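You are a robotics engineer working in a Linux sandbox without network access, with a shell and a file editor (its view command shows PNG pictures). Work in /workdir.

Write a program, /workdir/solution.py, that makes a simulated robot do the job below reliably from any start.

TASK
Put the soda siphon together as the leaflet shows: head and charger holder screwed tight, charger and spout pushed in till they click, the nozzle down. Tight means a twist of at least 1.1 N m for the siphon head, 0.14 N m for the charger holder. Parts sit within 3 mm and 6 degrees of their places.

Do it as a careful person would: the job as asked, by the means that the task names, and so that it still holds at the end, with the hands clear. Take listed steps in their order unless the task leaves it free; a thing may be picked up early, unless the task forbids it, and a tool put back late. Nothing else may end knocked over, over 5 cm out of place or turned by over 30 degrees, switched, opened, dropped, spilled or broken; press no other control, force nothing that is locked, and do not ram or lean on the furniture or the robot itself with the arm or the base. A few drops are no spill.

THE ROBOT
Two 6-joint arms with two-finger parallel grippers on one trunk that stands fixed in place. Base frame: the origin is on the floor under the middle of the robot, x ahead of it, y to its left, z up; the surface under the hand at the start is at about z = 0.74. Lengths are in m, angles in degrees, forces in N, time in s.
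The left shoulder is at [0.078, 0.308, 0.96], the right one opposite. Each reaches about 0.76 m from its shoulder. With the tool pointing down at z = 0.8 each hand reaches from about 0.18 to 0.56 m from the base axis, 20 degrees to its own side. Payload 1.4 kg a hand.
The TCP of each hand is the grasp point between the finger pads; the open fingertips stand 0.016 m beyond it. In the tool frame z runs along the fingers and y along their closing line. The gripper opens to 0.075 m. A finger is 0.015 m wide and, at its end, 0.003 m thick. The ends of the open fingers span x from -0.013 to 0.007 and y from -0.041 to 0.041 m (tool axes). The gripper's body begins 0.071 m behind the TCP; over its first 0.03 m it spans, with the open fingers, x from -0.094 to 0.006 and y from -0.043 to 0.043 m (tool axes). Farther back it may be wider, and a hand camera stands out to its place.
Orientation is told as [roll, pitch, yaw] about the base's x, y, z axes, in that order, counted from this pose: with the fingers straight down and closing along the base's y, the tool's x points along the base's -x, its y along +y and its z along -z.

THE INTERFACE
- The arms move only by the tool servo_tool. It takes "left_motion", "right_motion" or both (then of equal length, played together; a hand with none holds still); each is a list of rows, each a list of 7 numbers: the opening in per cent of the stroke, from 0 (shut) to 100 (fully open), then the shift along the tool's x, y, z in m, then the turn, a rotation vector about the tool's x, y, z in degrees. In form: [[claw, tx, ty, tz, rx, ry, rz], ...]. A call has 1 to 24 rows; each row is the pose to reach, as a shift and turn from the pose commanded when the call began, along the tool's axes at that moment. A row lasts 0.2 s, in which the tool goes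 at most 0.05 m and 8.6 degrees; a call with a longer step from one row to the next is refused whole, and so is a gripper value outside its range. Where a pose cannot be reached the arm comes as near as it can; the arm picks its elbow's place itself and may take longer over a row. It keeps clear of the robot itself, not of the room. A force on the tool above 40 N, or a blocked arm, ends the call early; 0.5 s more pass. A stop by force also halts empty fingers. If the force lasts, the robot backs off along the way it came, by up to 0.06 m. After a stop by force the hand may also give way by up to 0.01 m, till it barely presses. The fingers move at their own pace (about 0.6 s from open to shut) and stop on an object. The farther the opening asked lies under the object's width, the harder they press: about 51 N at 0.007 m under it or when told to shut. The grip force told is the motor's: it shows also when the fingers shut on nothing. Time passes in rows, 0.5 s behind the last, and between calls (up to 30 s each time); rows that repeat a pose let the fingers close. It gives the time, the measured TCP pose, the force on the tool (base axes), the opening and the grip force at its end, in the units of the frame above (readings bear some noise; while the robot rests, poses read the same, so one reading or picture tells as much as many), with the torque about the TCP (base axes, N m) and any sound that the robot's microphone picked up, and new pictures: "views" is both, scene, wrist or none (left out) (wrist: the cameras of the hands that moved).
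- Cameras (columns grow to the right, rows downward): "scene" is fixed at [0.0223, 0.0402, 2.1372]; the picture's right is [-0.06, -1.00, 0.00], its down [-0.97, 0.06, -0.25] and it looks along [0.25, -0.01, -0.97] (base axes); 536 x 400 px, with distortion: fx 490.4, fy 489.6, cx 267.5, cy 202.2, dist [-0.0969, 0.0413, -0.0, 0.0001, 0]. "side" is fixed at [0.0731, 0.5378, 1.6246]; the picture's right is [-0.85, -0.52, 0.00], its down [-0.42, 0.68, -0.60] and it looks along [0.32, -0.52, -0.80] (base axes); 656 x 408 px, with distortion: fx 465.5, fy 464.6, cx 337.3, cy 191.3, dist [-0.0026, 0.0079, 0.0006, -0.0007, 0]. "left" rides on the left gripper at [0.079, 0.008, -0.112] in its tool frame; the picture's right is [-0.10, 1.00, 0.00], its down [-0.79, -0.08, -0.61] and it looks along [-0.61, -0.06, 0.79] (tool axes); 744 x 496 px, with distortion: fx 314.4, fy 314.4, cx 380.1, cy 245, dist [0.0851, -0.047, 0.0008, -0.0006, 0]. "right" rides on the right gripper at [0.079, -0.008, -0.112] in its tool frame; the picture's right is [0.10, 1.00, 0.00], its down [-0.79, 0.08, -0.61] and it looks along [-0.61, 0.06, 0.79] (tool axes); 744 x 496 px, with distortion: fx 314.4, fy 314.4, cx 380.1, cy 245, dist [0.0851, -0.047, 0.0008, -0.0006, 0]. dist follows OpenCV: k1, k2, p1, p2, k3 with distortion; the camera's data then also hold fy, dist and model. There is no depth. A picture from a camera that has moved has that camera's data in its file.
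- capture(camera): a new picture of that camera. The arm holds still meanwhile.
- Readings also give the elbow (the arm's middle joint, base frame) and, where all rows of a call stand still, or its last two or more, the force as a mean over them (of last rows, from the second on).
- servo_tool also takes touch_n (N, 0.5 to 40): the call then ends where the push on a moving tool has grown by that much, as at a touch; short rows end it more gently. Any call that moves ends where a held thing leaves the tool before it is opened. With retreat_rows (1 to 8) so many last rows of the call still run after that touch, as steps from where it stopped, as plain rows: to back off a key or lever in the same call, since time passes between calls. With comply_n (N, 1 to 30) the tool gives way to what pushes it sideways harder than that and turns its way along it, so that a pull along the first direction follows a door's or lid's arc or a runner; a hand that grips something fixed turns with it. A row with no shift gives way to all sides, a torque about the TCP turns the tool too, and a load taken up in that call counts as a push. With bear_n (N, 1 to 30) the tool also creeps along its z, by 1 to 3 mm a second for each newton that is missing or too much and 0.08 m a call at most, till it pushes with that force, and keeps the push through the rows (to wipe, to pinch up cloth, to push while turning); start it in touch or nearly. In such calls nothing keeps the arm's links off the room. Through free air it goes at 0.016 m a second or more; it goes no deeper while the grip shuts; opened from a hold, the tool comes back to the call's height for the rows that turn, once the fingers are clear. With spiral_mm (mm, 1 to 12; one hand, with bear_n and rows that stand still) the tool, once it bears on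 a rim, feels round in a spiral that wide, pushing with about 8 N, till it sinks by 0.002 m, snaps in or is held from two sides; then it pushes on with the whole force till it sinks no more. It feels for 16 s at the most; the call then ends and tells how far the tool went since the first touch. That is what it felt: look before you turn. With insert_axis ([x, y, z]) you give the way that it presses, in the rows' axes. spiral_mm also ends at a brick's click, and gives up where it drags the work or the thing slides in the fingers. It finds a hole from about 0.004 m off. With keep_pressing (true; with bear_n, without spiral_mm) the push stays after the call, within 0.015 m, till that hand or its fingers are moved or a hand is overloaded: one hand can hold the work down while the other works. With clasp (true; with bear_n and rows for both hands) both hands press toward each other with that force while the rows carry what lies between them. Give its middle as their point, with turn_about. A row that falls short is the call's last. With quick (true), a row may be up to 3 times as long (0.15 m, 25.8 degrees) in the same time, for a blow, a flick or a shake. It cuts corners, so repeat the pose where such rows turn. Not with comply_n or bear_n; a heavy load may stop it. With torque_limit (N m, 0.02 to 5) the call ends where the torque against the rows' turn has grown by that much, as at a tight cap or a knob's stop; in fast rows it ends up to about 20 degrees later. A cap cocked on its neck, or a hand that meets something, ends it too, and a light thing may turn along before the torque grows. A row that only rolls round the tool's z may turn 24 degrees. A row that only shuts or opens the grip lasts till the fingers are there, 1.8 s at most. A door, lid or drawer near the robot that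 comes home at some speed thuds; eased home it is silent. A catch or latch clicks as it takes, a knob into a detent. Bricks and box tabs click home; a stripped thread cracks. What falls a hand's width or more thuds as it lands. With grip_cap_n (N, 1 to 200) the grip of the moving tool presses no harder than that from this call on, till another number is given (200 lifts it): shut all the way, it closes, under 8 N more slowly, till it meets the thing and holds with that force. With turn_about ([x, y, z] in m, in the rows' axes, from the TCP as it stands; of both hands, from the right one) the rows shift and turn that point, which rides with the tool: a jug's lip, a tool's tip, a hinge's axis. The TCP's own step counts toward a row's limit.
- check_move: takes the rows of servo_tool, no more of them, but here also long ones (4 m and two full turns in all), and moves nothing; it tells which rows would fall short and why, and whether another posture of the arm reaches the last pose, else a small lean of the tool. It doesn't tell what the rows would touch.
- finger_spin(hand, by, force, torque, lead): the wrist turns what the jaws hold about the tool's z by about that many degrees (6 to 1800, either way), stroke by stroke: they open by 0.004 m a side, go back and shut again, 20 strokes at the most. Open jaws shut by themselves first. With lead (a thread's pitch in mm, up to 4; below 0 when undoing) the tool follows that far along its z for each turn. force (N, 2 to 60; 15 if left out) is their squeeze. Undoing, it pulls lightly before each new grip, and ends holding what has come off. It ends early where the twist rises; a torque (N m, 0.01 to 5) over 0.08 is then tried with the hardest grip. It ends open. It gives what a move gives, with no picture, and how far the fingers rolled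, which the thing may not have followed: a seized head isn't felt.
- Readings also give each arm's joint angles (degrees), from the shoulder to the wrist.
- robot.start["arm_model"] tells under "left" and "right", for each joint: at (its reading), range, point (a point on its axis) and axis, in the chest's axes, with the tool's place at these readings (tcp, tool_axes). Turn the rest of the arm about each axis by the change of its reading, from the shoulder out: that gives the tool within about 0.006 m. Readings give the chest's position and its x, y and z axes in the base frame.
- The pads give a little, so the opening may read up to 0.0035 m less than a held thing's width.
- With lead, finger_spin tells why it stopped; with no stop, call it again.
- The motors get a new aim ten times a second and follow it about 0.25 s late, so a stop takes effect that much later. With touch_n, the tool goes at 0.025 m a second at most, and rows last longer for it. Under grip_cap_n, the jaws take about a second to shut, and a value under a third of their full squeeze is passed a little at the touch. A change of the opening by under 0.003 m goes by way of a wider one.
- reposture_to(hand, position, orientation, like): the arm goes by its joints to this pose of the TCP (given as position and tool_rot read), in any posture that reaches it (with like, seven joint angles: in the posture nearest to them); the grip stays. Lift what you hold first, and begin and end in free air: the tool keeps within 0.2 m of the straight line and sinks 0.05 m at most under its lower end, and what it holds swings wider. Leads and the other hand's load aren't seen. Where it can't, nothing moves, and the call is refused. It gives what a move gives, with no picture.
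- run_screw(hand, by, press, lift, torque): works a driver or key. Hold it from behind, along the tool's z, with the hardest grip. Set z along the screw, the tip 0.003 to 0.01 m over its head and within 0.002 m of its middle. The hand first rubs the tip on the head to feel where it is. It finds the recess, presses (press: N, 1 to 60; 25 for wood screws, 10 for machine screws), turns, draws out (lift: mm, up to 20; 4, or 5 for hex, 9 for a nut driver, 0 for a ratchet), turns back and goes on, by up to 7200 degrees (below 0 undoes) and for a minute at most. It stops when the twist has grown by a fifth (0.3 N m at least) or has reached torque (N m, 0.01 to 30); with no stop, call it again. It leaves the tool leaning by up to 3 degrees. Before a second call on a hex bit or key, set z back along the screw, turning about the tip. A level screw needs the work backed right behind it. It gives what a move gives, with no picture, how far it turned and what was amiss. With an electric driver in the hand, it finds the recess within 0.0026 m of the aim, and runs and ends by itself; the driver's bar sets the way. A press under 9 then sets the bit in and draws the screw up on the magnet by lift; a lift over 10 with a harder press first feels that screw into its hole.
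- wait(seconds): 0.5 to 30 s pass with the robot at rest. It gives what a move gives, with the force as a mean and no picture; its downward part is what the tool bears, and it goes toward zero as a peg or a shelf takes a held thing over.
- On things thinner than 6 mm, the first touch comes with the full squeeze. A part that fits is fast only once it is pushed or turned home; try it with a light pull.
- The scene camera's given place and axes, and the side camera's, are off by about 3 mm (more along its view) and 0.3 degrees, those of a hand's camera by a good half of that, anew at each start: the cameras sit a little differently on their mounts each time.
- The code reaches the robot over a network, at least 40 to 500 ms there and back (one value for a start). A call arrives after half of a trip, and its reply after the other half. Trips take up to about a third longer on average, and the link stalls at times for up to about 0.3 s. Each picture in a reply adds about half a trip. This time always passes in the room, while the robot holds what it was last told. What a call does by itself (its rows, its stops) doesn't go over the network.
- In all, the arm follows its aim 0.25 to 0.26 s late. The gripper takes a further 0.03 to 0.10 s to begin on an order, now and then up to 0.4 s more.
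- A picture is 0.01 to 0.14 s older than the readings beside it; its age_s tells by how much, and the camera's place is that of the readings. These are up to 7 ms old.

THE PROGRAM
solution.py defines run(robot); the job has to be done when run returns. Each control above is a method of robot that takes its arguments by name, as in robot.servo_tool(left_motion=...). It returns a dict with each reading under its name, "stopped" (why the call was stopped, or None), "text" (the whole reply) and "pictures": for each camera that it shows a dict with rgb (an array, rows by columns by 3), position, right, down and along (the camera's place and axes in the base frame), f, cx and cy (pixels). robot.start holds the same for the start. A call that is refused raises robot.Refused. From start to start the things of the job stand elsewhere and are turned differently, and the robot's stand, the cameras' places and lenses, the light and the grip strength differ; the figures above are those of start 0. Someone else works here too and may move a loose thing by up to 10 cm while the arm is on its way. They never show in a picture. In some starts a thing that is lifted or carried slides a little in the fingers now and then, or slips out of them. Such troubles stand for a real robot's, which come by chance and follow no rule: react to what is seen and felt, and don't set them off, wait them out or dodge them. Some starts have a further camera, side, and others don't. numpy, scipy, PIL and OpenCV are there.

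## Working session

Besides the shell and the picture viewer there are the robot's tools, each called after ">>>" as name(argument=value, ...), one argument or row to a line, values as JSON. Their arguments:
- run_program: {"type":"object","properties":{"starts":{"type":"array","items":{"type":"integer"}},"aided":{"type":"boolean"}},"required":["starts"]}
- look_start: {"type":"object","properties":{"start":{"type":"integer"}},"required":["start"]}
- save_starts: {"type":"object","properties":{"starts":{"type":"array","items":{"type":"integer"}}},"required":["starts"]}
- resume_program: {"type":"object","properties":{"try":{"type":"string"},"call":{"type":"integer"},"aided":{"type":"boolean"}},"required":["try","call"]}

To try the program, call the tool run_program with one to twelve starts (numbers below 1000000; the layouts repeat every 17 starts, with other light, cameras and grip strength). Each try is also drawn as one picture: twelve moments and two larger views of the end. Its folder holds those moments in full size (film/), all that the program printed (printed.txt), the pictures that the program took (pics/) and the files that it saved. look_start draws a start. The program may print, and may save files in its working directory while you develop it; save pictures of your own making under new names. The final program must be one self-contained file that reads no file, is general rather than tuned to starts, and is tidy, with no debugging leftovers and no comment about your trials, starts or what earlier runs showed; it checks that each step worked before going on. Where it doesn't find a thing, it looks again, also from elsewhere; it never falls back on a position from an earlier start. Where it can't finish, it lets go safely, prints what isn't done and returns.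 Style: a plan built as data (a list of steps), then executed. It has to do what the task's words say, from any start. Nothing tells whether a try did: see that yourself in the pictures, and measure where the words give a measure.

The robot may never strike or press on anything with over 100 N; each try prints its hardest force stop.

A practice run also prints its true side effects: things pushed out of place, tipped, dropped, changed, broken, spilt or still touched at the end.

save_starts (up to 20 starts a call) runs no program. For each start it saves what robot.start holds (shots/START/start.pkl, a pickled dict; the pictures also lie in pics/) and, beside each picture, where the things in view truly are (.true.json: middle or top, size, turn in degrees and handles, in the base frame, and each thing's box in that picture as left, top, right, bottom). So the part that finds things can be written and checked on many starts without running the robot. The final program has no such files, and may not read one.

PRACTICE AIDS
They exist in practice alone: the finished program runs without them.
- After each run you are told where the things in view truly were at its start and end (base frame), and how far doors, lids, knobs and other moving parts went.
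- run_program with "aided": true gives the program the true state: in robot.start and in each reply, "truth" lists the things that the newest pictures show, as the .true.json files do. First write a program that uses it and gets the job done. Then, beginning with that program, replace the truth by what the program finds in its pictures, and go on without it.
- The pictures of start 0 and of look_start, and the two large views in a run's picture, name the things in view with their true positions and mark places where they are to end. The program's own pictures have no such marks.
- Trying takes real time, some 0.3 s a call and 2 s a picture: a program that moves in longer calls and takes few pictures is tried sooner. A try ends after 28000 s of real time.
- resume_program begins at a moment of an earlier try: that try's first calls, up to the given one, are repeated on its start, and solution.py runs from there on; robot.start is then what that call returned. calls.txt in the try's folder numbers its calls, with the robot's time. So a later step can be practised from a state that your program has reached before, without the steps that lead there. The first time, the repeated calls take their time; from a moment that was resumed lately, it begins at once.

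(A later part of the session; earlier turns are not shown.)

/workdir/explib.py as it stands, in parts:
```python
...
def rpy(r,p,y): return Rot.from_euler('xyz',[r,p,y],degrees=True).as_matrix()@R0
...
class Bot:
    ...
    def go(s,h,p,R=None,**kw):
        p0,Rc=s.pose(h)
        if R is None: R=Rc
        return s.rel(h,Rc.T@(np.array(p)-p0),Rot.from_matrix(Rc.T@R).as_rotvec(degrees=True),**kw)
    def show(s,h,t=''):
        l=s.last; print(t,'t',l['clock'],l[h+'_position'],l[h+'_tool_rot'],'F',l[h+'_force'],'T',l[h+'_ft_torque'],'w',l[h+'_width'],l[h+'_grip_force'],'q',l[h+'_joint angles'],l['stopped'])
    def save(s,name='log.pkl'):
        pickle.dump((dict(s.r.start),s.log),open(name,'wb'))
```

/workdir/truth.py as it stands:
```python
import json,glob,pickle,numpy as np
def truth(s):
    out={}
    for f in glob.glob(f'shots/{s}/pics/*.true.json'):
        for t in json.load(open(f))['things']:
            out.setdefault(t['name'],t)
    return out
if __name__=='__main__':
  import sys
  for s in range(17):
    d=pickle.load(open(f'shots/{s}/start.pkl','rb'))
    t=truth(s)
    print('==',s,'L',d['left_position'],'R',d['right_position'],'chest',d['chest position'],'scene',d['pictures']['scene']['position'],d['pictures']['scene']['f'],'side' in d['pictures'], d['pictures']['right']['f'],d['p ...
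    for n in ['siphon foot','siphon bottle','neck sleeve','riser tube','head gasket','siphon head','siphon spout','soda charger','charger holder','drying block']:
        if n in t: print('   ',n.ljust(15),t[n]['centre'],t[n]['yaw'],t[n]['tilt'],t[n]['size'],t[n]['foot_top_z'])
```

>>> run_program(
  starts=[0],
  aided=true,
)

```text
start 0: the program ran to its end; ended at 16 s after 9 calls; force stops 0; side effects: none; picture: runs/002_start0/film.png
truly, at the start (base frame, m): siphon foot middle [0.489, -0.088, 0.751], turned 30.0 degrees; siphon bottle middle [0.423, 0.121, 0.822], turned 33.0 degrees; neck sleeve middle [0.487, 0.026, 0.768], turned -180.0 degrees; riser tube middle [0.552, 0.033, 0.75], turned -172.0 degrees; head gasket middle [0.537, 0.142, 0.743], turned 130.0 degrees; siphon head middle [0.352, -0.027, 0.774], turned 160.0 degrees; siphon spout middle [0.319, -0.327, 0.778], turned -104.0 degrees; soda charger middle [0.485, -0.351, 0.772], turned 150.0 degrees; charger holder middle [0.517, -0.209, 0.777], turned -31.0 degrees; ice block middle [0.31, 0.47, 0.757], turned -96.0 degrees; drying block middle [0.329, -0.278, 0.76], turned -104.0 degrees; ice block middle [0.31, 0.53, 0.757], turned -82.0 degrees; ice dish middle [0.31, 0.5, 0.744], turned -90.0 degrees; gold strainer lid middle [0.415, 0.43, 0.764], turned -90.0 degrees; gold shaker tin middle [0.415, 0.535, 0.795], turned -90.0 degrees; gold shaker cap middle [0.51, 0.43, 0.751], turned -90.0 degrees
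truly, at the end (base frame, m): siphon foot middle [0.489, -0.088, 0.751], turned 30.0 degrees; siphon bottle middle [0.423, 0.121, 0.822], turned 33.0 degrees; neck sleeve middle [0.487, 0.026, 0.768], turned -180.0 degrees; riser tube middle [0.552, 0.033, 0.75], turned -172.0 degrees; head gasket middle [0.537, 0.142, 0.743], turned 130.0 degrees; siphon head middle [0.352, -0.027, 0.774], turned 160.0 degrees; siphon spout middle [0.319, -0.327, 0.778], turned -104.0 degrees; soda charger middle [0.485, -0.351, 0.772], turned 150.0 degrees; charger holder middle [0.517, -0.209, 0.777], turned -31.0 degrees; leaflet middle [0.691, -0.024, 0.873], turned -90.0 degrees; ice block middle [0.31, 0.47, 0.757], turned -96.0 degrees; ice block middle [0.31, 0.53, 0.757], turned -82.0 degrees; ice dish middle [0.31, 0.5, 0.744], turned -90.0 degrees; gold strainer lid middle [0.415, 0.43, 0.764], turned -90.0 degrees; gold shaker tin middle [0.415, 0.535, 0.795], turned -90.0 degrees; gold shaker cap middle [0.51, 0.43, 0.751], turned -90.0 degrees
 0.08] w 0.0752 0.1 q [29.3, 12.9, 0.0, 87.9, 54.3, 103.2, 25.5] None
clock: 2.0
left_position: [0.2891, 0.4231, 0.9549]
left_tool_rot: [-0.1, 1.0, 0.5]
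left_force: [-0.8, 0.1, -0.2]
left_ft_torque: [0.02, 0.01, -0.03]
left_width: 0.075
left_grip_force: 0.0
left_joint angles: [-24.1, 7.2, 0.0, 102.8, 70.9, 90.3, -23.6]
left_elbow: [0.1084, 0.3237, 1.2216]
right_position: [0.4146, -0.1232, 0.9953]
right_tool_rot: [-0.4, -27.9, 1.1]
right_force: [-1.3, -0.6, -1.0]
right_ft_torque: [0.0, 0.13, 0.08]
right_width: 0.0752
right_grip_force: 0.1
right_joint angles: [29.3, 12.9, 0.0, 87.9, 54.3, 103.2, 25.5]
right_elbow: [0.1277, -0.2604, 1.2171]
right joints allow a turn about the tool's z of: [90.0, -150.0]
chest position: [-0.0001, -0.0, 0.9599]
chest axes: [[1.0, 0.0, 0.0], [0.0, 1.0, 0.0], [0.0, 0.0, 1.0]]
dict_keys(['stopped', 'text', 'clock', 'left_position', 'left_tool_rot', 'left_force', 'left_ft_torque', 'left_width', 'left_grip_force', 'left_joint angles', 'left_elbow', 'right_position', 'right_tool_rot', 'right_force', 'right_ft_torque', 'right_width', 'right_grip_force', 'right_joint angles', 'right_elbow', "right joints allow a turn about the tool's z of", 'chest position', 'chest axes', 'truth', 'pictures'])
 t 4.6 [0.6772, -0.143, 0.9744] [0.1, -55.8, 8.0] F [-10.7, -3.4, -3.7] T [0.0, 0.11, -0.05] w 0.0752 0.2 q [15.6, 46.6, 0.0, 56.0, 21.8, 96.3, 4.3] None
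 t 6.4 [0.6879, -0.0397, 0.9678] [0.3, -57.1, 11.6] F [-5.4, -1.9, -0.1] T [0.02, -0.11, 0.05] w 0.0752 0.1 q [24.6, 67.4, 0.0, 19.2, 37.0, 100.7, 7.2] None
 t 7.5 [0.6892, -0.0379, 0.979] [0.8, -58.5, 10.7] F [0.1, -0.7, 0.7] T [0.03, -0.05, 0.09] w 0.0752 0.1 q [24.9, 68.2, 0.0, 15.9, 38.1, 101.3, 7.5] None
 t 8.9 [0.6651, -0.0055, 0.937] [-0.4, -53.5, 11.9] F [3.0, 1.0, 0.8] T [-0.01, 0.05, 0.09] w 0.0752 0.0 q [28.7, 69.5, 0.0, 19.4, 38.8, 103.8, 10.2] None
 t 10.3 [0.6243, -0.0267, 0.8598] [-1.4, -48.0, 10.9] F [3.1, 2.3, -2.5] T [-0.06, 0.11, 0.08] w 0.0752 0.1 q [28.9, 55.7, 0.0, 60.4, 17.7, 104.6, 12.3] None
 t 12.0 [0.6312, -0.1415, 0.8789] [1.1, -50.4, 6.5] F [6.9, 1.9, -1.7] T [0.04, 0.13, -0.06] w 0.0752 0.0 q [17.0, 42.9, 0.0, 81.0, 6.0, 97.0, 6.7] None
 t 13.6 [0.5992, -0.1385, 0.8426] [0.5, -39.3, 10.1] F [-8.0, -3.2, -0.3] T [0.04, -0.09, -0.06] w 0.0752 0.1 q [17.5, 45.7, 0.0, 78.4, 16.8, 94.2, 5.7] None
 t 15.3 [0.5897, -0.0088, 0.8233] [1.1, -35.4, 12.0] F [-9.8, -5.3, -0.2] T [0.05, -0.08, 0.06] w 0.0752 0.1 q [30.3, 62.7, 0.0, 49.3, 33.8, 99.4, 15.0] None
14.761931419372559
```

```bash
cd /workdir; ls -R runs/002_start0 | head -70; cat runs/002_start0/calls.txt; head -3 runs/002_start0/printed.txt
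```

```text
runs/002_start0:
calls.txt
film
film.png
log.pkl
pics
printed.txt
solution.py

runs/002_start0/film:
00_0s.png
01_0s.png
02_2s.png
03_2s.png
04_2s.png
05_8s.png
06_8s.png
07_14s.png
08_14s.png
09_14s.png
10_16s.png
11_16s.png

runs/002_start0/pics:
000_left.json
000_left.png
000_right.json
000_right.png
000_scene.json
000_scene.png
000_side.json
000_side.png
001_right.json
001_right.png
001_scene.json
001_scene.png
002_right.json
002_right.png
003_right.json
003_right.png
004_right.json
004_right.png
006_right.json
006_right.png
007_right.json
007_right.png
008_right.json
008_right.png
009_right.json
009_right.png
011_right.json
011_right.png
1 2.0 s servo_tool
2 4.6 s servo_tool
3 6.4 s servo_tool
4 7.5 s servo_tool
5 8.9 s servo_tool
6 10.3 s servo_tool
7 12.0 s servo_tool
8 13.6 s servo_tool
9 15.3 s servo_tool
/workdir/runs/002_start0 ['.link', 'solution.py', 'printed.txt', 'pics']
 t 2.0 [0.4146, -0.1232, 0.9953] [-0.4, -27.9, 1.1] F [-1.3, -0.6, -1.0] T [0.0, 0.13, 0.08] w 0.0752 0.1 q [29.3, 12.9, 0.0, 87.9, 54.3, 103.2, 25.5] None
clock: 2.0
```

```bash
cd /workdir; python3 -c "
import cv2,numpy as np
L=['002','003','006','007','008','011']
g=[cv2.imread(f'runs/002_start0/pics/{i}_right.png')[::-1,::-1] for i in L]
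cv2.imwrite('v/a.png',np.vstack([np.hstack(g[0:2]),np.hstack(g[2:4]),np.hstack(g[4:6])]))
"
```

```text
(no output)
```

View /workdir/v/a.png

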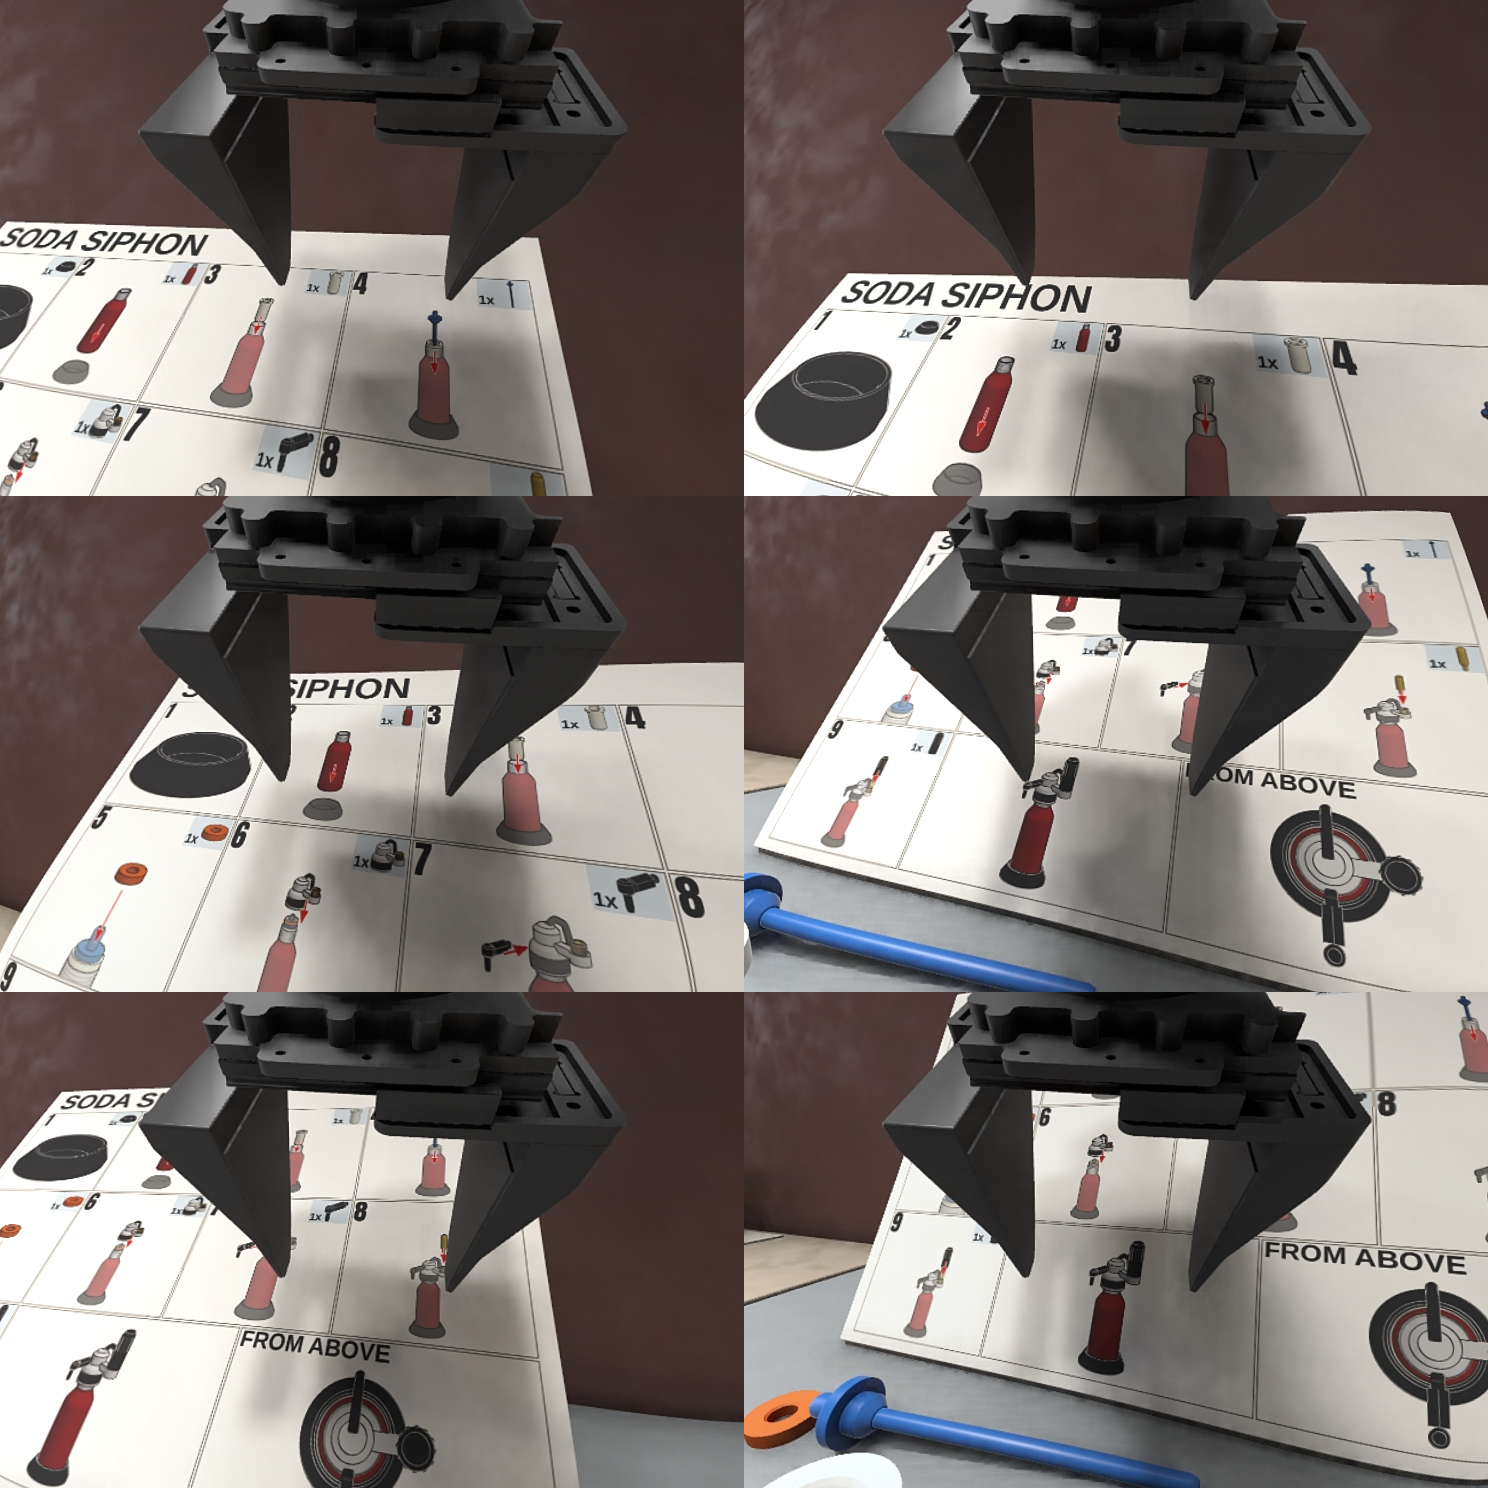

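```bash
cd /workdir
cat > main_a.py <<'E'
def camgo(b,h,target,dist,yaw,pitch,roll=0,ang=16,**kw):
    # put target at ang degrees from tool z as seen from camera
    R=rpy(roll,pitch,0); R=Rot.from_euler('z',yaw,degrees=True).as_matrix()@R
    d=R@np.array([-np.sin(np.radians(ang)),0,np.cos(np.radians(ang))])
    cam=np.array(target)-d*dist
    p=cam-R@np.array([0.079,0,-0.112])
    b.go(h,p,R,**kw); b.show(h)
def run(robot):
    b=Bot(robot)
    T={t['name']:np.array(t['centre']) for t in robot.start['truth']}
    h='right'
    for yaw,pitch in [(0,0),(60,-15),(100,-30),(40,-30)]:
        camgo(b,h,T['siphon head'],0.19,yaw,pitch,views='wrist')
    b.go(h,[0.35,-0.1,0.93],rpy(0,0,0))
    for yaw,pitch in [(-50,-15),(-80,-20)]:
        camgo(b,h,T['siphon head'],0.19,yaw,pitch,views='wrist')
    for yaw,pitch in [(-60,-20),(0,0),(0,-20),(70,-25)]:
        camgo(b,h,T['siphon spout'],0.16,yaw,pitch,views='wrist')
    b.go(h,[0.42,-0.3,0.93],rpy(0,0,0))
    for n in ['soda charger','charger holder','siphon foot']:
        camgo(b,h,T[n]+[0,0,0.01],0.17,0,-20,views='wrist')
    b.go(h,[0.42,-0.1,0.95],rpy(0,0,0))
    h='left'
    b.go(h,[0.40,0.3,1.0],rpy(0,0,0))
    b.go('right',[0.35,-0.3,0.95],rpy(0,0,0))
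    camgo(b,h,T['siphon bottle']+[0,0,0.08],0.15,-30,0,views='wrist')
    camgo(b,h,T['siphon bottle']+[0,0,0.08],0.16,-60,-30,views='wrist')
    b.go(h,[0.5,0.2,1.0],rpy(0,0,-60))
    camgo(b,h,T['head gasket'],0.17,-80,0,views='wrist')
    b.save()
E
cat explib.py main_a.py > solution.py
```

```text
(no output)
```

>>> run_program(
  starts=[0],
  aided=true,
)

```text
start 0: the program ran to its end; ended at 50 s after 22 calls; force stops 0; side effects: none; picture: runs/003_start0/film.png
truly, at the start (base frame, m): siphon foot middle [0.489, -0.088, 0.751], turned 30.0 degrees; siphon bottle middle [0.423, 0.121, 0.822], turned 33.0 degrees; neck sleeve middle [0.487, 0.026, 0.768], turned -180.0 degrees; riser tube middle [0.552, 0.033, 0.75], turned -172.0 degrees; head gasket middle [0.537, 0.142, 0.743], turned 130.0 degrees; siphon head middle [0.352, -0.027, 0.774], turned 160.0 degrees; siphon spout middle [0.319, -0.327, 0.778], turned -104.0 degrees; soda charger middle [0.485, -0.351, 0.772], turned 150.0 degrees; charger holder middle [0.517, -0.209, 0.777], turned -31.0 degrees; ice block middle [0.31, 0.47, 0.757], turned -96.0 degrees; drying block middle [0.329, -0.278, 0.76], turned -104.0 degrees; ice block middle [0.31, 0.53, 0.757], turned -82.0 degrees; ice dish middle [0.31, 0.5, 0.744], turned -90.0 degrees; gold strainer lid middle [0.415, 0.43, 0.764], turned -90.0 degrees; gold shaker tin middle [0.415, 0.535, 0.795], turned -90.0 degrees; gold shaker cap middle [0.51, 0.43, 0.751], turned -90.0 degrees
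truly, at the end (base frame, m): siphon foot middle [0.489, -0.088, 0.751], turned 30.0 degrees; siphon bottle middle [0.423, 0.121, 0.822], turned 33.0 degrees; neck sleeve middle [0.487, 0.026, 0.768], turned -180.0 degrees; riser tube middle [0.552, 0.033, 0.75], turned -172.0 degrees; head gasket middle [0.537, 0.142, 0.743], turned 130.0 degrees; siphon head middle [0.352, -0.027, 0.774], turned 160.0 degrees; siphon spout middle [0.319, -0.327, 0.778], turned -104.0 degrees; soda charger middle [0.485, -0.351, 0.772], turned 150.0 degrees; charger holder middle [0.517, -0.209, 0.777], turned -31.0 degrees; drying block middle [0.329, -0.278, 0.76], turned -104.0 degrees; leaflet middle [0.691, -0.024, 0.873], turned -90.0 degrees; gold shaker cap middle [0.51, 0.43, 0.751], turned -90.0 degrees; gold strainer lid middle [0.415, 0.43, 0.764], turned -90.0 degrees; garnish tin middle [0.295, -0.59, 0.752], turned -90.0 degrees; ice block middle [0.31, 0.47, 0.757], turned -96.0 degrees; gold shaker tin middle [0.415, 0.535, 0.795], turned -90.0 degrees
9, -0.0282, 0.8491] [0.4, 0.4, 1.0] F [-6.8, -4.2, -0.1] T [0.01, 0.06, 0.07] w 0.0752 0.1 q [37.0, 44.6, 0.0, 72.7, 62.8, 89.4, 36.1] None
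 t 5.0 [0.3579, -0.0236, 0.8369] [-0.5, -12.6, 57.0] F [5.1, 3.9, -2.1] T [-0.09, 0.03, -0.05] w 0.0752 0.2 q [43.3, 33.3, 0.0, 93.7, 40.6, 87.5, -13.4] None
 t 7.4 [0.3592, -0.0345, 0.8484] [-1.2, -30.1, 100.7] F [3.7, 2.4, -0.9] T [0.0, -0.05, -0.05] w 0.0752 0.0 q [35.9, 25.0, 0.0, 105.5, 34.5, 63.5, -61.0] None
 t 10.1 [0.3372, -0.0364, 0.8502] [1.2, -29.9, 43.7] F [4.8, 3.6, -1.3] T [-0.01, 0.08, 0.06] w 0.0752 0.0 q [42.9, 14.9, 0.0, 121.2, 14.1, 88.4, -0.7] None
 t 15.2 [0.3459, -0.0359, 0.8503] [-2.7, -13.1, -50.0] F [-4.0, -5.2, -0.6] T [0.01, 0.05, 0.06] w 0.0752 0.1 q [41.9, 33.0, 0.0, 90.6, 59.7, 103.0, 92.6] None
 t 17.2 [0.3556, -0.0299, 0.8503] [0.0, -17.6, -72.4] F [-3.5, -3.9, -0.7] T [0.1, 0.06, 0.04] w 0.0752 0.0 q [43.5, 35.8, 0.0, 86.1, 66.0, 105.8, 117.0] None
 t 20.1 [0.3245, -0.3437, 0.8301] [-1.6, -20.9, -62.0] F [4.5, 0.7, -0.8] T [-0.02, 0.07, -0.03] w 0.0752 0.0 q [-5.6, 5.3, 0.0, 134.6, 29.5, 108.2, 55.1] None
 t 23.0 [0.3577, -0.3264, 0.8242] [-0.3, -1.9, 0.0] F [-5.2, 0.1, 0.2] T [-0.06, -0.05, -0.07] w 0.0752 0.1 q [-4.3, 23.0, 0.0, 113.7, 41.4, 90.1, -4.3] None
 t 24.6 [0.3284, -0.3251, 0.8245] [0.4, -15.9, 1.4] F [4.8, 0.0, -0.8] T [-0.04, 0.09, -0.05] w 0.0752 0.1 q [-5.7, 6.0, 0.0, 135.6, 22.7, 87.6, -6.9] None
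 t 27.5 [0.3303, -0.3154, 0.8332] [-3.2, -25.6, 70.4] F [-5.1, 2.1, -0.6] T [-0.12, -0.02, -0.05] w 0.0752 0.0 q [-9.6, 4.2, 0.0, 135.5, 32.0, 65.5, -77.4] None
 t 32.1 [0.48, -0.3488, 0.8431] [-0.4, -16.2, -1.7] F [0.4, 1.1, 1.6] T [0.03, 0.09, -0.04] w 0.0752 0.1 q [-6.5, 33.2, 0.0, 92.7, 38.0, 89.1, -4.6] None
 t 34.1 [0.5366, -0.211, 0.8449] [0.4, -22.4, 1.5] F [-7.6, -1.6, 1.1] T [-0.03, -0.02, 0.09] w 0.0752 0.1 q [10.9, 41.1, 0.0, 80.0, 36.7, 93.2, 8.7] None
 t 35.8 [0.5045, -0.0851, 0.8199] [0.3, -19.9, 0.3] F [-7.3, -3.6, -0.3] T [-0.06, -0.06, 0.1] w 0.0752 0.1 q [26.5, 47.9, 0.0, 73.2, 40.7, 98.3, 24.8] None
 t 43.6 [0.4469, 0.1428, 0.9503] [-0.2, -0.8, -23.2] F [-10.5, 4.5, -3.7] T [-0.04, -0.05, 0.04] w 0.075 0.1 q [22.1, 46.3, 0.0, 46.3, 86.6, 89.8, -1.1] None
 t 45.9 [0.4242, 0.1186, 0.945] [-1.8, -26.6, -57.9] F [5.6, -3.1, 0.8] T [0.07, 0.06, 0.07] w 0.075 0.0 q [23.0, 18.3, 0.0, 91.9, 48.5, 73.6, -32.2] None
 t 49.8 [0.5316, 0.1213, 0.8259] [0.6, -1.5, -77.0] F [0.4, 0.0, 1.7] T [0.01, 0.06, 0.03] w 0.075 0.0 q [24.4, 75.0, 0.0, 19.8, 83.7, 89.1, -52.5] None
```

```bash
cd /workdir; cat > dv.py <<'E'
import pickle,glob,numpy as np,cv2
def load(n):
    f=sorted(glob.glob(f'/workdir/runs/{int(n):03d}_*/log.pkl'))[0]
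    return pickle.load(open(f,'rb'))
def pics(n,cams=('left','right')):
    st,log=load(n); out=[]
    for name,tag,kw,o in log:
        for c,p in o.get('pictures',{}).items():
            if c in cams: out.append((c,p,o,tag))
    return out
def sheet(ims,cols,name):
    ims=list(ims); H=max(i.shape[0] for i in ims); W=max(i.shape[1] for i in ims)
    ims=[np.pad(i,((0,H-i.shape[0]),(0,W-i.shape[1]),(0,0))) for i in ims]
    while len(ims)%cols: ims.append(np.zeros_like(ims[0]))
    cv2.imwrite(name,np.vstack([np.hstack(ims[i:i+cols]) for i in range(0,len(ims),cols)])[...,::-1])
def crop(im,cx,cy,w,h,s=2,flip=True):
    x=int(np.clip(cx-w/2,0,im.shape[1]-w)); y=int(np.clip(cy-h/2,0,im.shape[0]-h))
    c=cv2.resize(im[y:y+h,x:x+w],None,fx=s,fy=s,interpolation=cv2.INTER_CUBIC)
    return np.ascontiguousarray(c[::-1,::-1]) if flip else c
E
python3 -c "
from dv import *
P=pics(3)
sheet([crop(p['rgb'],370,125,250,250) for c,p,o,t in P[:6]],3,'v/a.png')
g=lambda im:(255*(im/255.)**0.6).astype(np.uint8)
sheet([g(crop(p['rgb'],370,125,250,250)) for c,p,o,t in P[6:]],4,'v/b.png')
"
```

```text
(no output)
```

View /workdir/v/a.png

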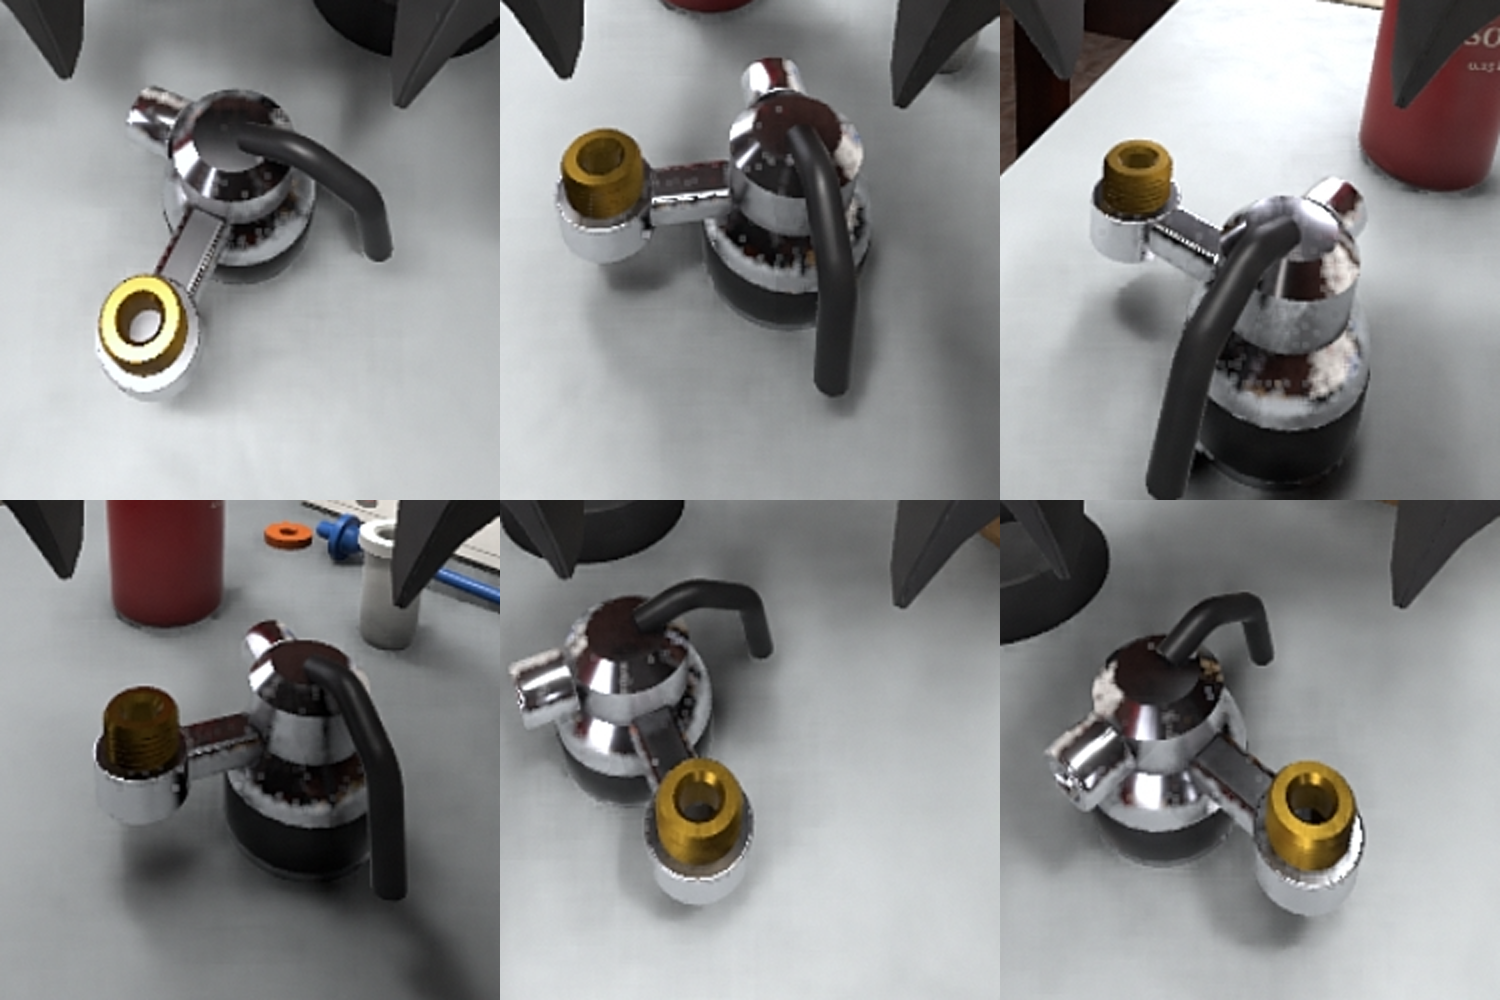

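View /workdir/v/b.png

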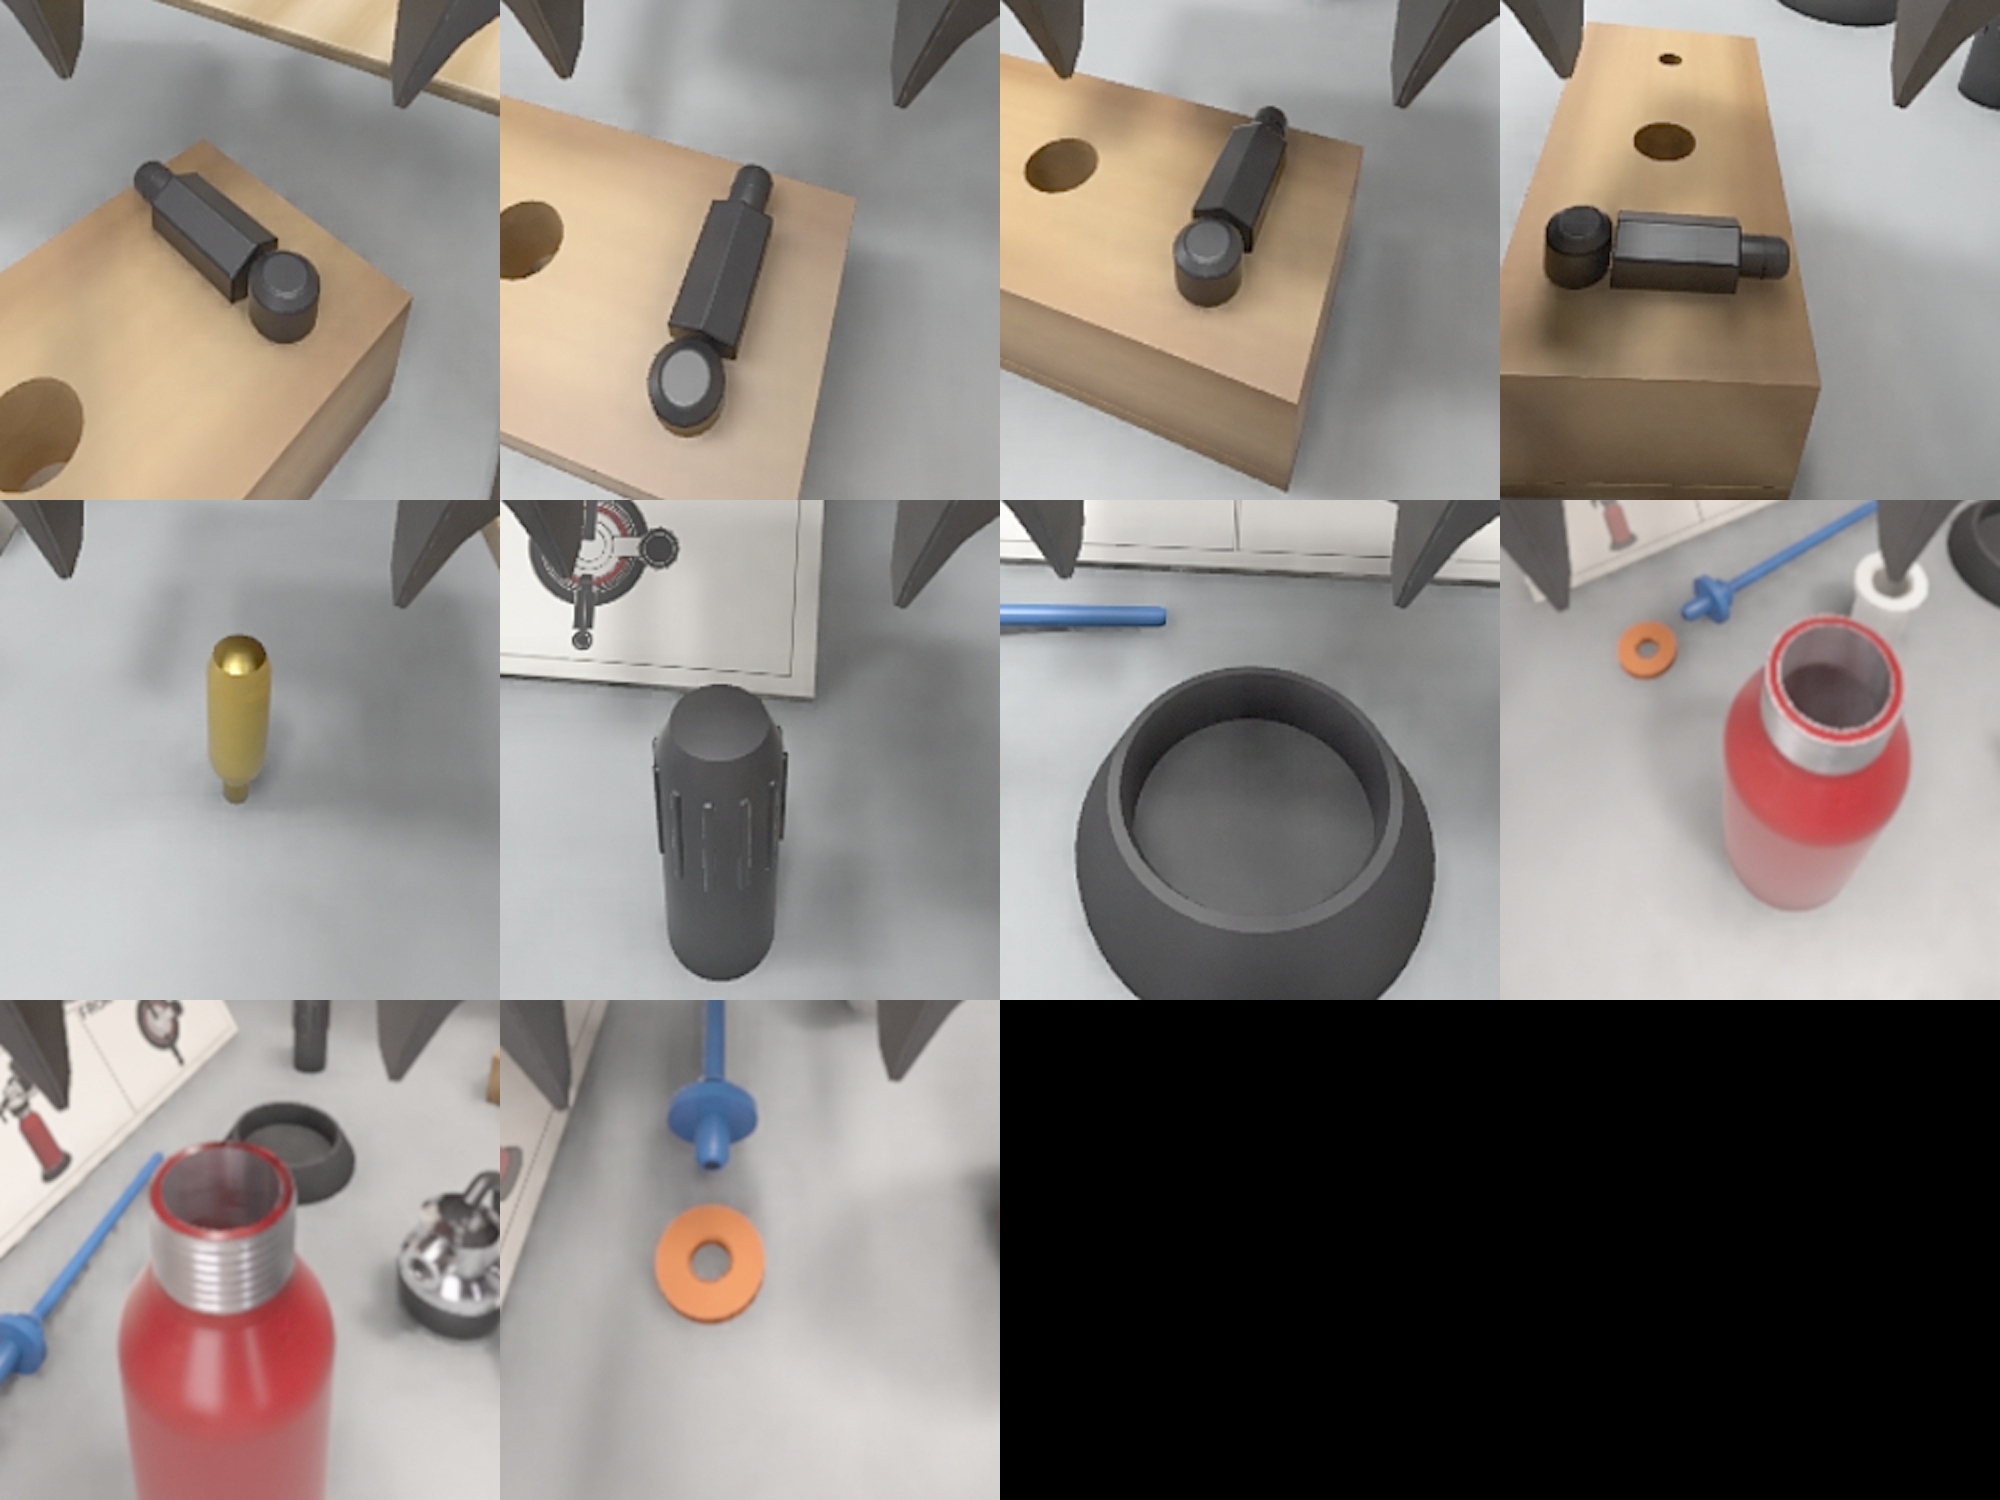

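```bash
cd /workdir
cat > boxfit.py <<'E'
import numpy as np,cv2,pickle,json
from scipy.optimize import least_squares
from scipy.spatial.transform import Rotation as Rot
from explib import *
def rev(prof,n=48):
    a=np.linspace(0,2*np.pi,n,endpoint=False)
    return np.concatenate([np.c_[r*np.cos(a),r*np.sin(a),np.full(n,z)] for r,z in prof])/1000
def box(s): return np.array([[x,y,z] for x in(-.5,.5) for y in (-.5,.5) for z in (0,1)])*s
SH={'siphon foot':rev([(45,0),(45,2),(34,22)]),'siphon bottle':rev([(28,0),(30,3),(30,120),(17,165)]),
'neck sleeve':rev([(13,0),(17.5,52),(17.5,56)]),'head gasket':rev([(15,0),(15,7)]),'soda charger':rev([(4,0),(9,18),(9,57),(6.4,62.4),(0,65)]),
'charger holder':rev([(14,0),(15,30),(15,56),(10,74)]),'drying block':box([.15,.07,.04]),'gold shaker cap':rev([(17.5,0),(17,22)])}
def proj(c,R,p,X):
    Y=(X-p)@R; x=Y[:,0]/Y[:,2]; y=Y[:,1]/Y[:,2]; r2=x*x+y*y; k1,k2,p1,p2,k3=c['dist']
    d=1+k1*r2+k2*r2*r2
    return np.c_[c['f']*(x*d+2*p1*x*y+p2*(r2+2*x*x))+c['cx'],c['fy']*(y*d+p1*(r2+2*y*y)+2*p2*x*y)+c['cy']]
def camR(c):
    R=np.c_[c['right'],c['down'],c['along']]; u,_,vt=np.linalg.svd(R); return u@vt
def obs(c,things):
    H,W=c['rgb'].shape[:2]; out=[]
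    for t in things:
        if t['name'] in SH and 'box' in t and t['tilt']==0:
            b=np.array(t['box'],float)
            if b[0]<0 or b[1]<-20 or b[2]>W or b[3]>H+20: continue
            X=Rot.from_euler('z',t['yaw'],degrees=True).apply(SH[t['name']])+[t['centre'][0],t['centre'][1],t['foot_top_z'][0]]
            out.append((t['name'],X,b))
    return out
def res(c,R,p,O):
    r=[]
    for n,X,b in O:
        u=proj(c,R,p,X); r.append(np.r_[u.min(0),u.max(0)]-b)
    return np.concatenate(r) if r else np.zeros(0)
def fit(c,things):
    O=obs(c,things); R=camR(c); p=np.array(c['position'])
    if len(O)<3: return None
    f=lambda x:np.r_[res(c,Rot.from_rotvec(x[:3]).as_matrix()@R,p+x[3:],O),x[3:]/0.05]
    s=least_squares(f,np.zeros(6),loss='soft_l1',x_scale=0.01)
    return s.x,O,s.fun[:-3].reshape(-1,4)
if __name__=='__main__':
    np.set_printoptions(precision=1,suppress=True,linewidth=200)
    for s in range(17):
        d=pickle.load(open(f'shots/{s}/start.pkl','rb'))
        for cam in ['right','left']:
            r=fit(d['pictures'][cam],json.load(open(f'shots/{s}/pics/000_{cam}.true.json'))['things'])
            if r is None: continue
            x,O,e=r
            c=d['pictures'][cam]; tcp=np.array(d[cam+'_position'])
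            dt=Rot.from_rotvec(x[:3]).apply(tcp-c['position'])+c['position']+x[3:]-tcp
            print(s,cam,'rot',np.degrees(x[:3]),'cam',x[3:]*1000,'tcp',dt*1000,len(O),'rms',np.sqrt((e**2).mean()).round(1))
            if s<1: print({o[0]:ee for o,ee in zip(O,e)})
E
python3 boxfit.py
```

```text
0 right rot [ 2.  -2.2 -1.2] cam [-6.9  2.  -2.1] tcp [-2.5  4.3  1.3] 6 rms 0.7
{'siphon foot': array([ 0.7,  0.5, -1.2, -0.4]), 'neck sleeve': array([-0.6, -0.5,  0.2, -0.1]), 'head gasket': array([ 1.5,  0.7, -0.2, -0.6]), 'soda charger': array([-0.1,  0.2, -0.3, -0.8]), 'charger holder': array([ 1.3, -0.3, -0.6,  1.5]), 'drying block': array([ 0.2, -0.2, -0.1,  0.5])}
0 left rot [ 0.  -1.  -0.1] cam [2.4 2.8 0.3] tcp [4.3 2.7 1.6] 3 rms 0.8
{'siphon bottle': array([ 0. , -1.7,  0.4,  0.4]), 'head gasket': array([-0.1,  1.1,  0.4, -0.2]), 'gold shaker cap': array([-0.9, -1.4, -0. ,  1.1])}
1 right rot [-3.3 -1.3  3.3] cam [-0.3  2.3  0.1] tcp [1.8 0.7 1.6] 5 rms 1.6
1 left rot [-4.5 -3.1  1.7] cam [-15.3  -3.7  -5.9] tcp [ -8.8 -10.1  -0.5] 7 rms 0.8
2 right rot [0.1 1.7 1.4] cam [ 5.5 -9.   5.6] tcp [ 1.9 -6.8  3.3] 5 rms 4.9
2 left rot [ 0.4  2.3 -4.4] cam [ 1.7 17.6  1.5] tcp [-3.7 12.3 -1.6] 7 rms 3.7
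3 right rot [-1.8  0.8 -0.8] cam [ 1.4 -3.4  0.3] tcp [-0.1 -8.1 -1. ] 6 rms 0.8
3 left rot [ 0.3 -0.6  1.4] cam [-0.8 -3.  -3.2] tcp [ 0.6 -0.5 -2.3] 6 rms 0.7
4 right rot [ 0.9 -7.4  2.9] cam [-17.1  -3.1 -16.2] tcp [-3.8  2.9 -5.1] 4 rms 0.7
4 left rot [-1.1 -0.3  6.4] cam [-8.3 -9.3 -1.7] tcp [-7.1 -2.4 -1.2] 6 rms 10.5
5 right rot [ 0.5 -1.1 -2.8] cam [-8.4  4.3 -3.1] tcp [-6.   1.4 -1.5] 5 rms 0.9
5 left rot [-2.2  4.7  1.5] cam [12.2 -5.   4.4] tcp [ 2.8 -7.5 -1.3] 4 rms 5.5
6 right rot [ 0.7 -1.1  3.5] cam [-4.6 -0.7 -1.7] tcp [-3.2  5.6  0.1] 7 rms 2.4
6 left rot [1.1 0.3 0.9] cam [0.3 1.5 0.8] tcp [-0.2  4.9  0.2] 7 rms 2.2
7 right rot [-0.5 -0.2 -2.5] cam [ 0.6  5.4 -3.4] tcp [ 1.3  1.  -3.2] 6 rms 6.1
7 left rot [1.3 0.9 0.8] cam [ 2.  -4.8  2.8] tcp [ 0.3 -1.2  1.4] 5 rms 10.0
8 right rot [ 1.  -3.5 -4.1] cam [ -7.4   2.3 -12.7] tcp [-0.2 -1.7 -7.5] 3 rms 1.6
8 left rot [ 1.2  2.  -0.3] cam [5.8 4.5 0.7] tcp [ 1.9  6.4 -2.2] 7 rms 17.1
9 right rot [ 1.7 -3.8 -6.2] cam [-11.2   8.5  -3.3] tcp [-3.3  2.9  2.4] 5 rms 1.0
9 left rot [ 4.2  1.2 -3.5] cam [-0.5 -9.1  7.9] tcp [-3.2 -5.4  5.9] 4 rms 13.7
10 left rot [ 1.6  1.4 -1.1] cam [ 0.7  2.3 -0.2] tcp [-2.3  4.1 -2.4] 7 rms 0.7
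11 right rot [ 2.2 -5.   0.2] cam [-17.2  -1.8  -9.9] tcp [-7.7  2.6 -2.1] 3 rms 1.0
11 left rot [-0.4  1.   3.6] cam [ 0.1 -6.   1.7] tcp [-1.5 -1.9  0.3] 3 rms 0.9
12 right rot [-0.1 -1.8  3.9] cam [-5.4 -3.7 -2. ] tcp [-2.8  1.7  0.5] 5 rms 0.8
12 left rot [ 4.  -0.4 -2.7] cam [ 1.9 -3.2 -2.6] tcp [ 2.3  0.8 -2.5] 4 rms 0.8
13 right rot [-1.3  0.4 -0.9] cam [-3.7  4.1  1.7] tcp [-4.4  0.3  1. ] 3 rms 0.4
13 left rot [ 0.6 -1.6 -1.1] cam [-8.  -3.3 -6.8] tcp [-5.1 -3.6 -4.7] 6 rms 1.7
14 right rot [ 0.6 -0.6  2.6] cam [ 2.3 -5.1 -5.4] tcp [ 2.9 -0.3 -4.3] 4 rms 1.2
14 left rot [-8.  -4.3 -2.5] cam [-21.1  47.5  -0.5] tcp [-13.9  28.8   8.4] 4 rms 23.9
15 right rot [-1.5  1.9  6.4] cam [  3.7 -17.2   1.9] tcp [ -1.3 -11.5  -1. ] 7 rms 1.9
15 left rot [-1.7  2.2  2.9] cam [-2.4 10.2  0.5] tcp [-6.3 10.7 -2.1] 4 rms 0.8
16 right rot [-1.7  0.9 -1. ] cam [-3.3  3.4  5.5] tcp [-4.9 -1.3  4.1] 6 rms 1.8
16 left rot [ 1.8 -1.4 -1.2] cam [-1.1  1.1 -6.1] tcp [ 1.4  3.  -4.3] 6 rms 8.0
```

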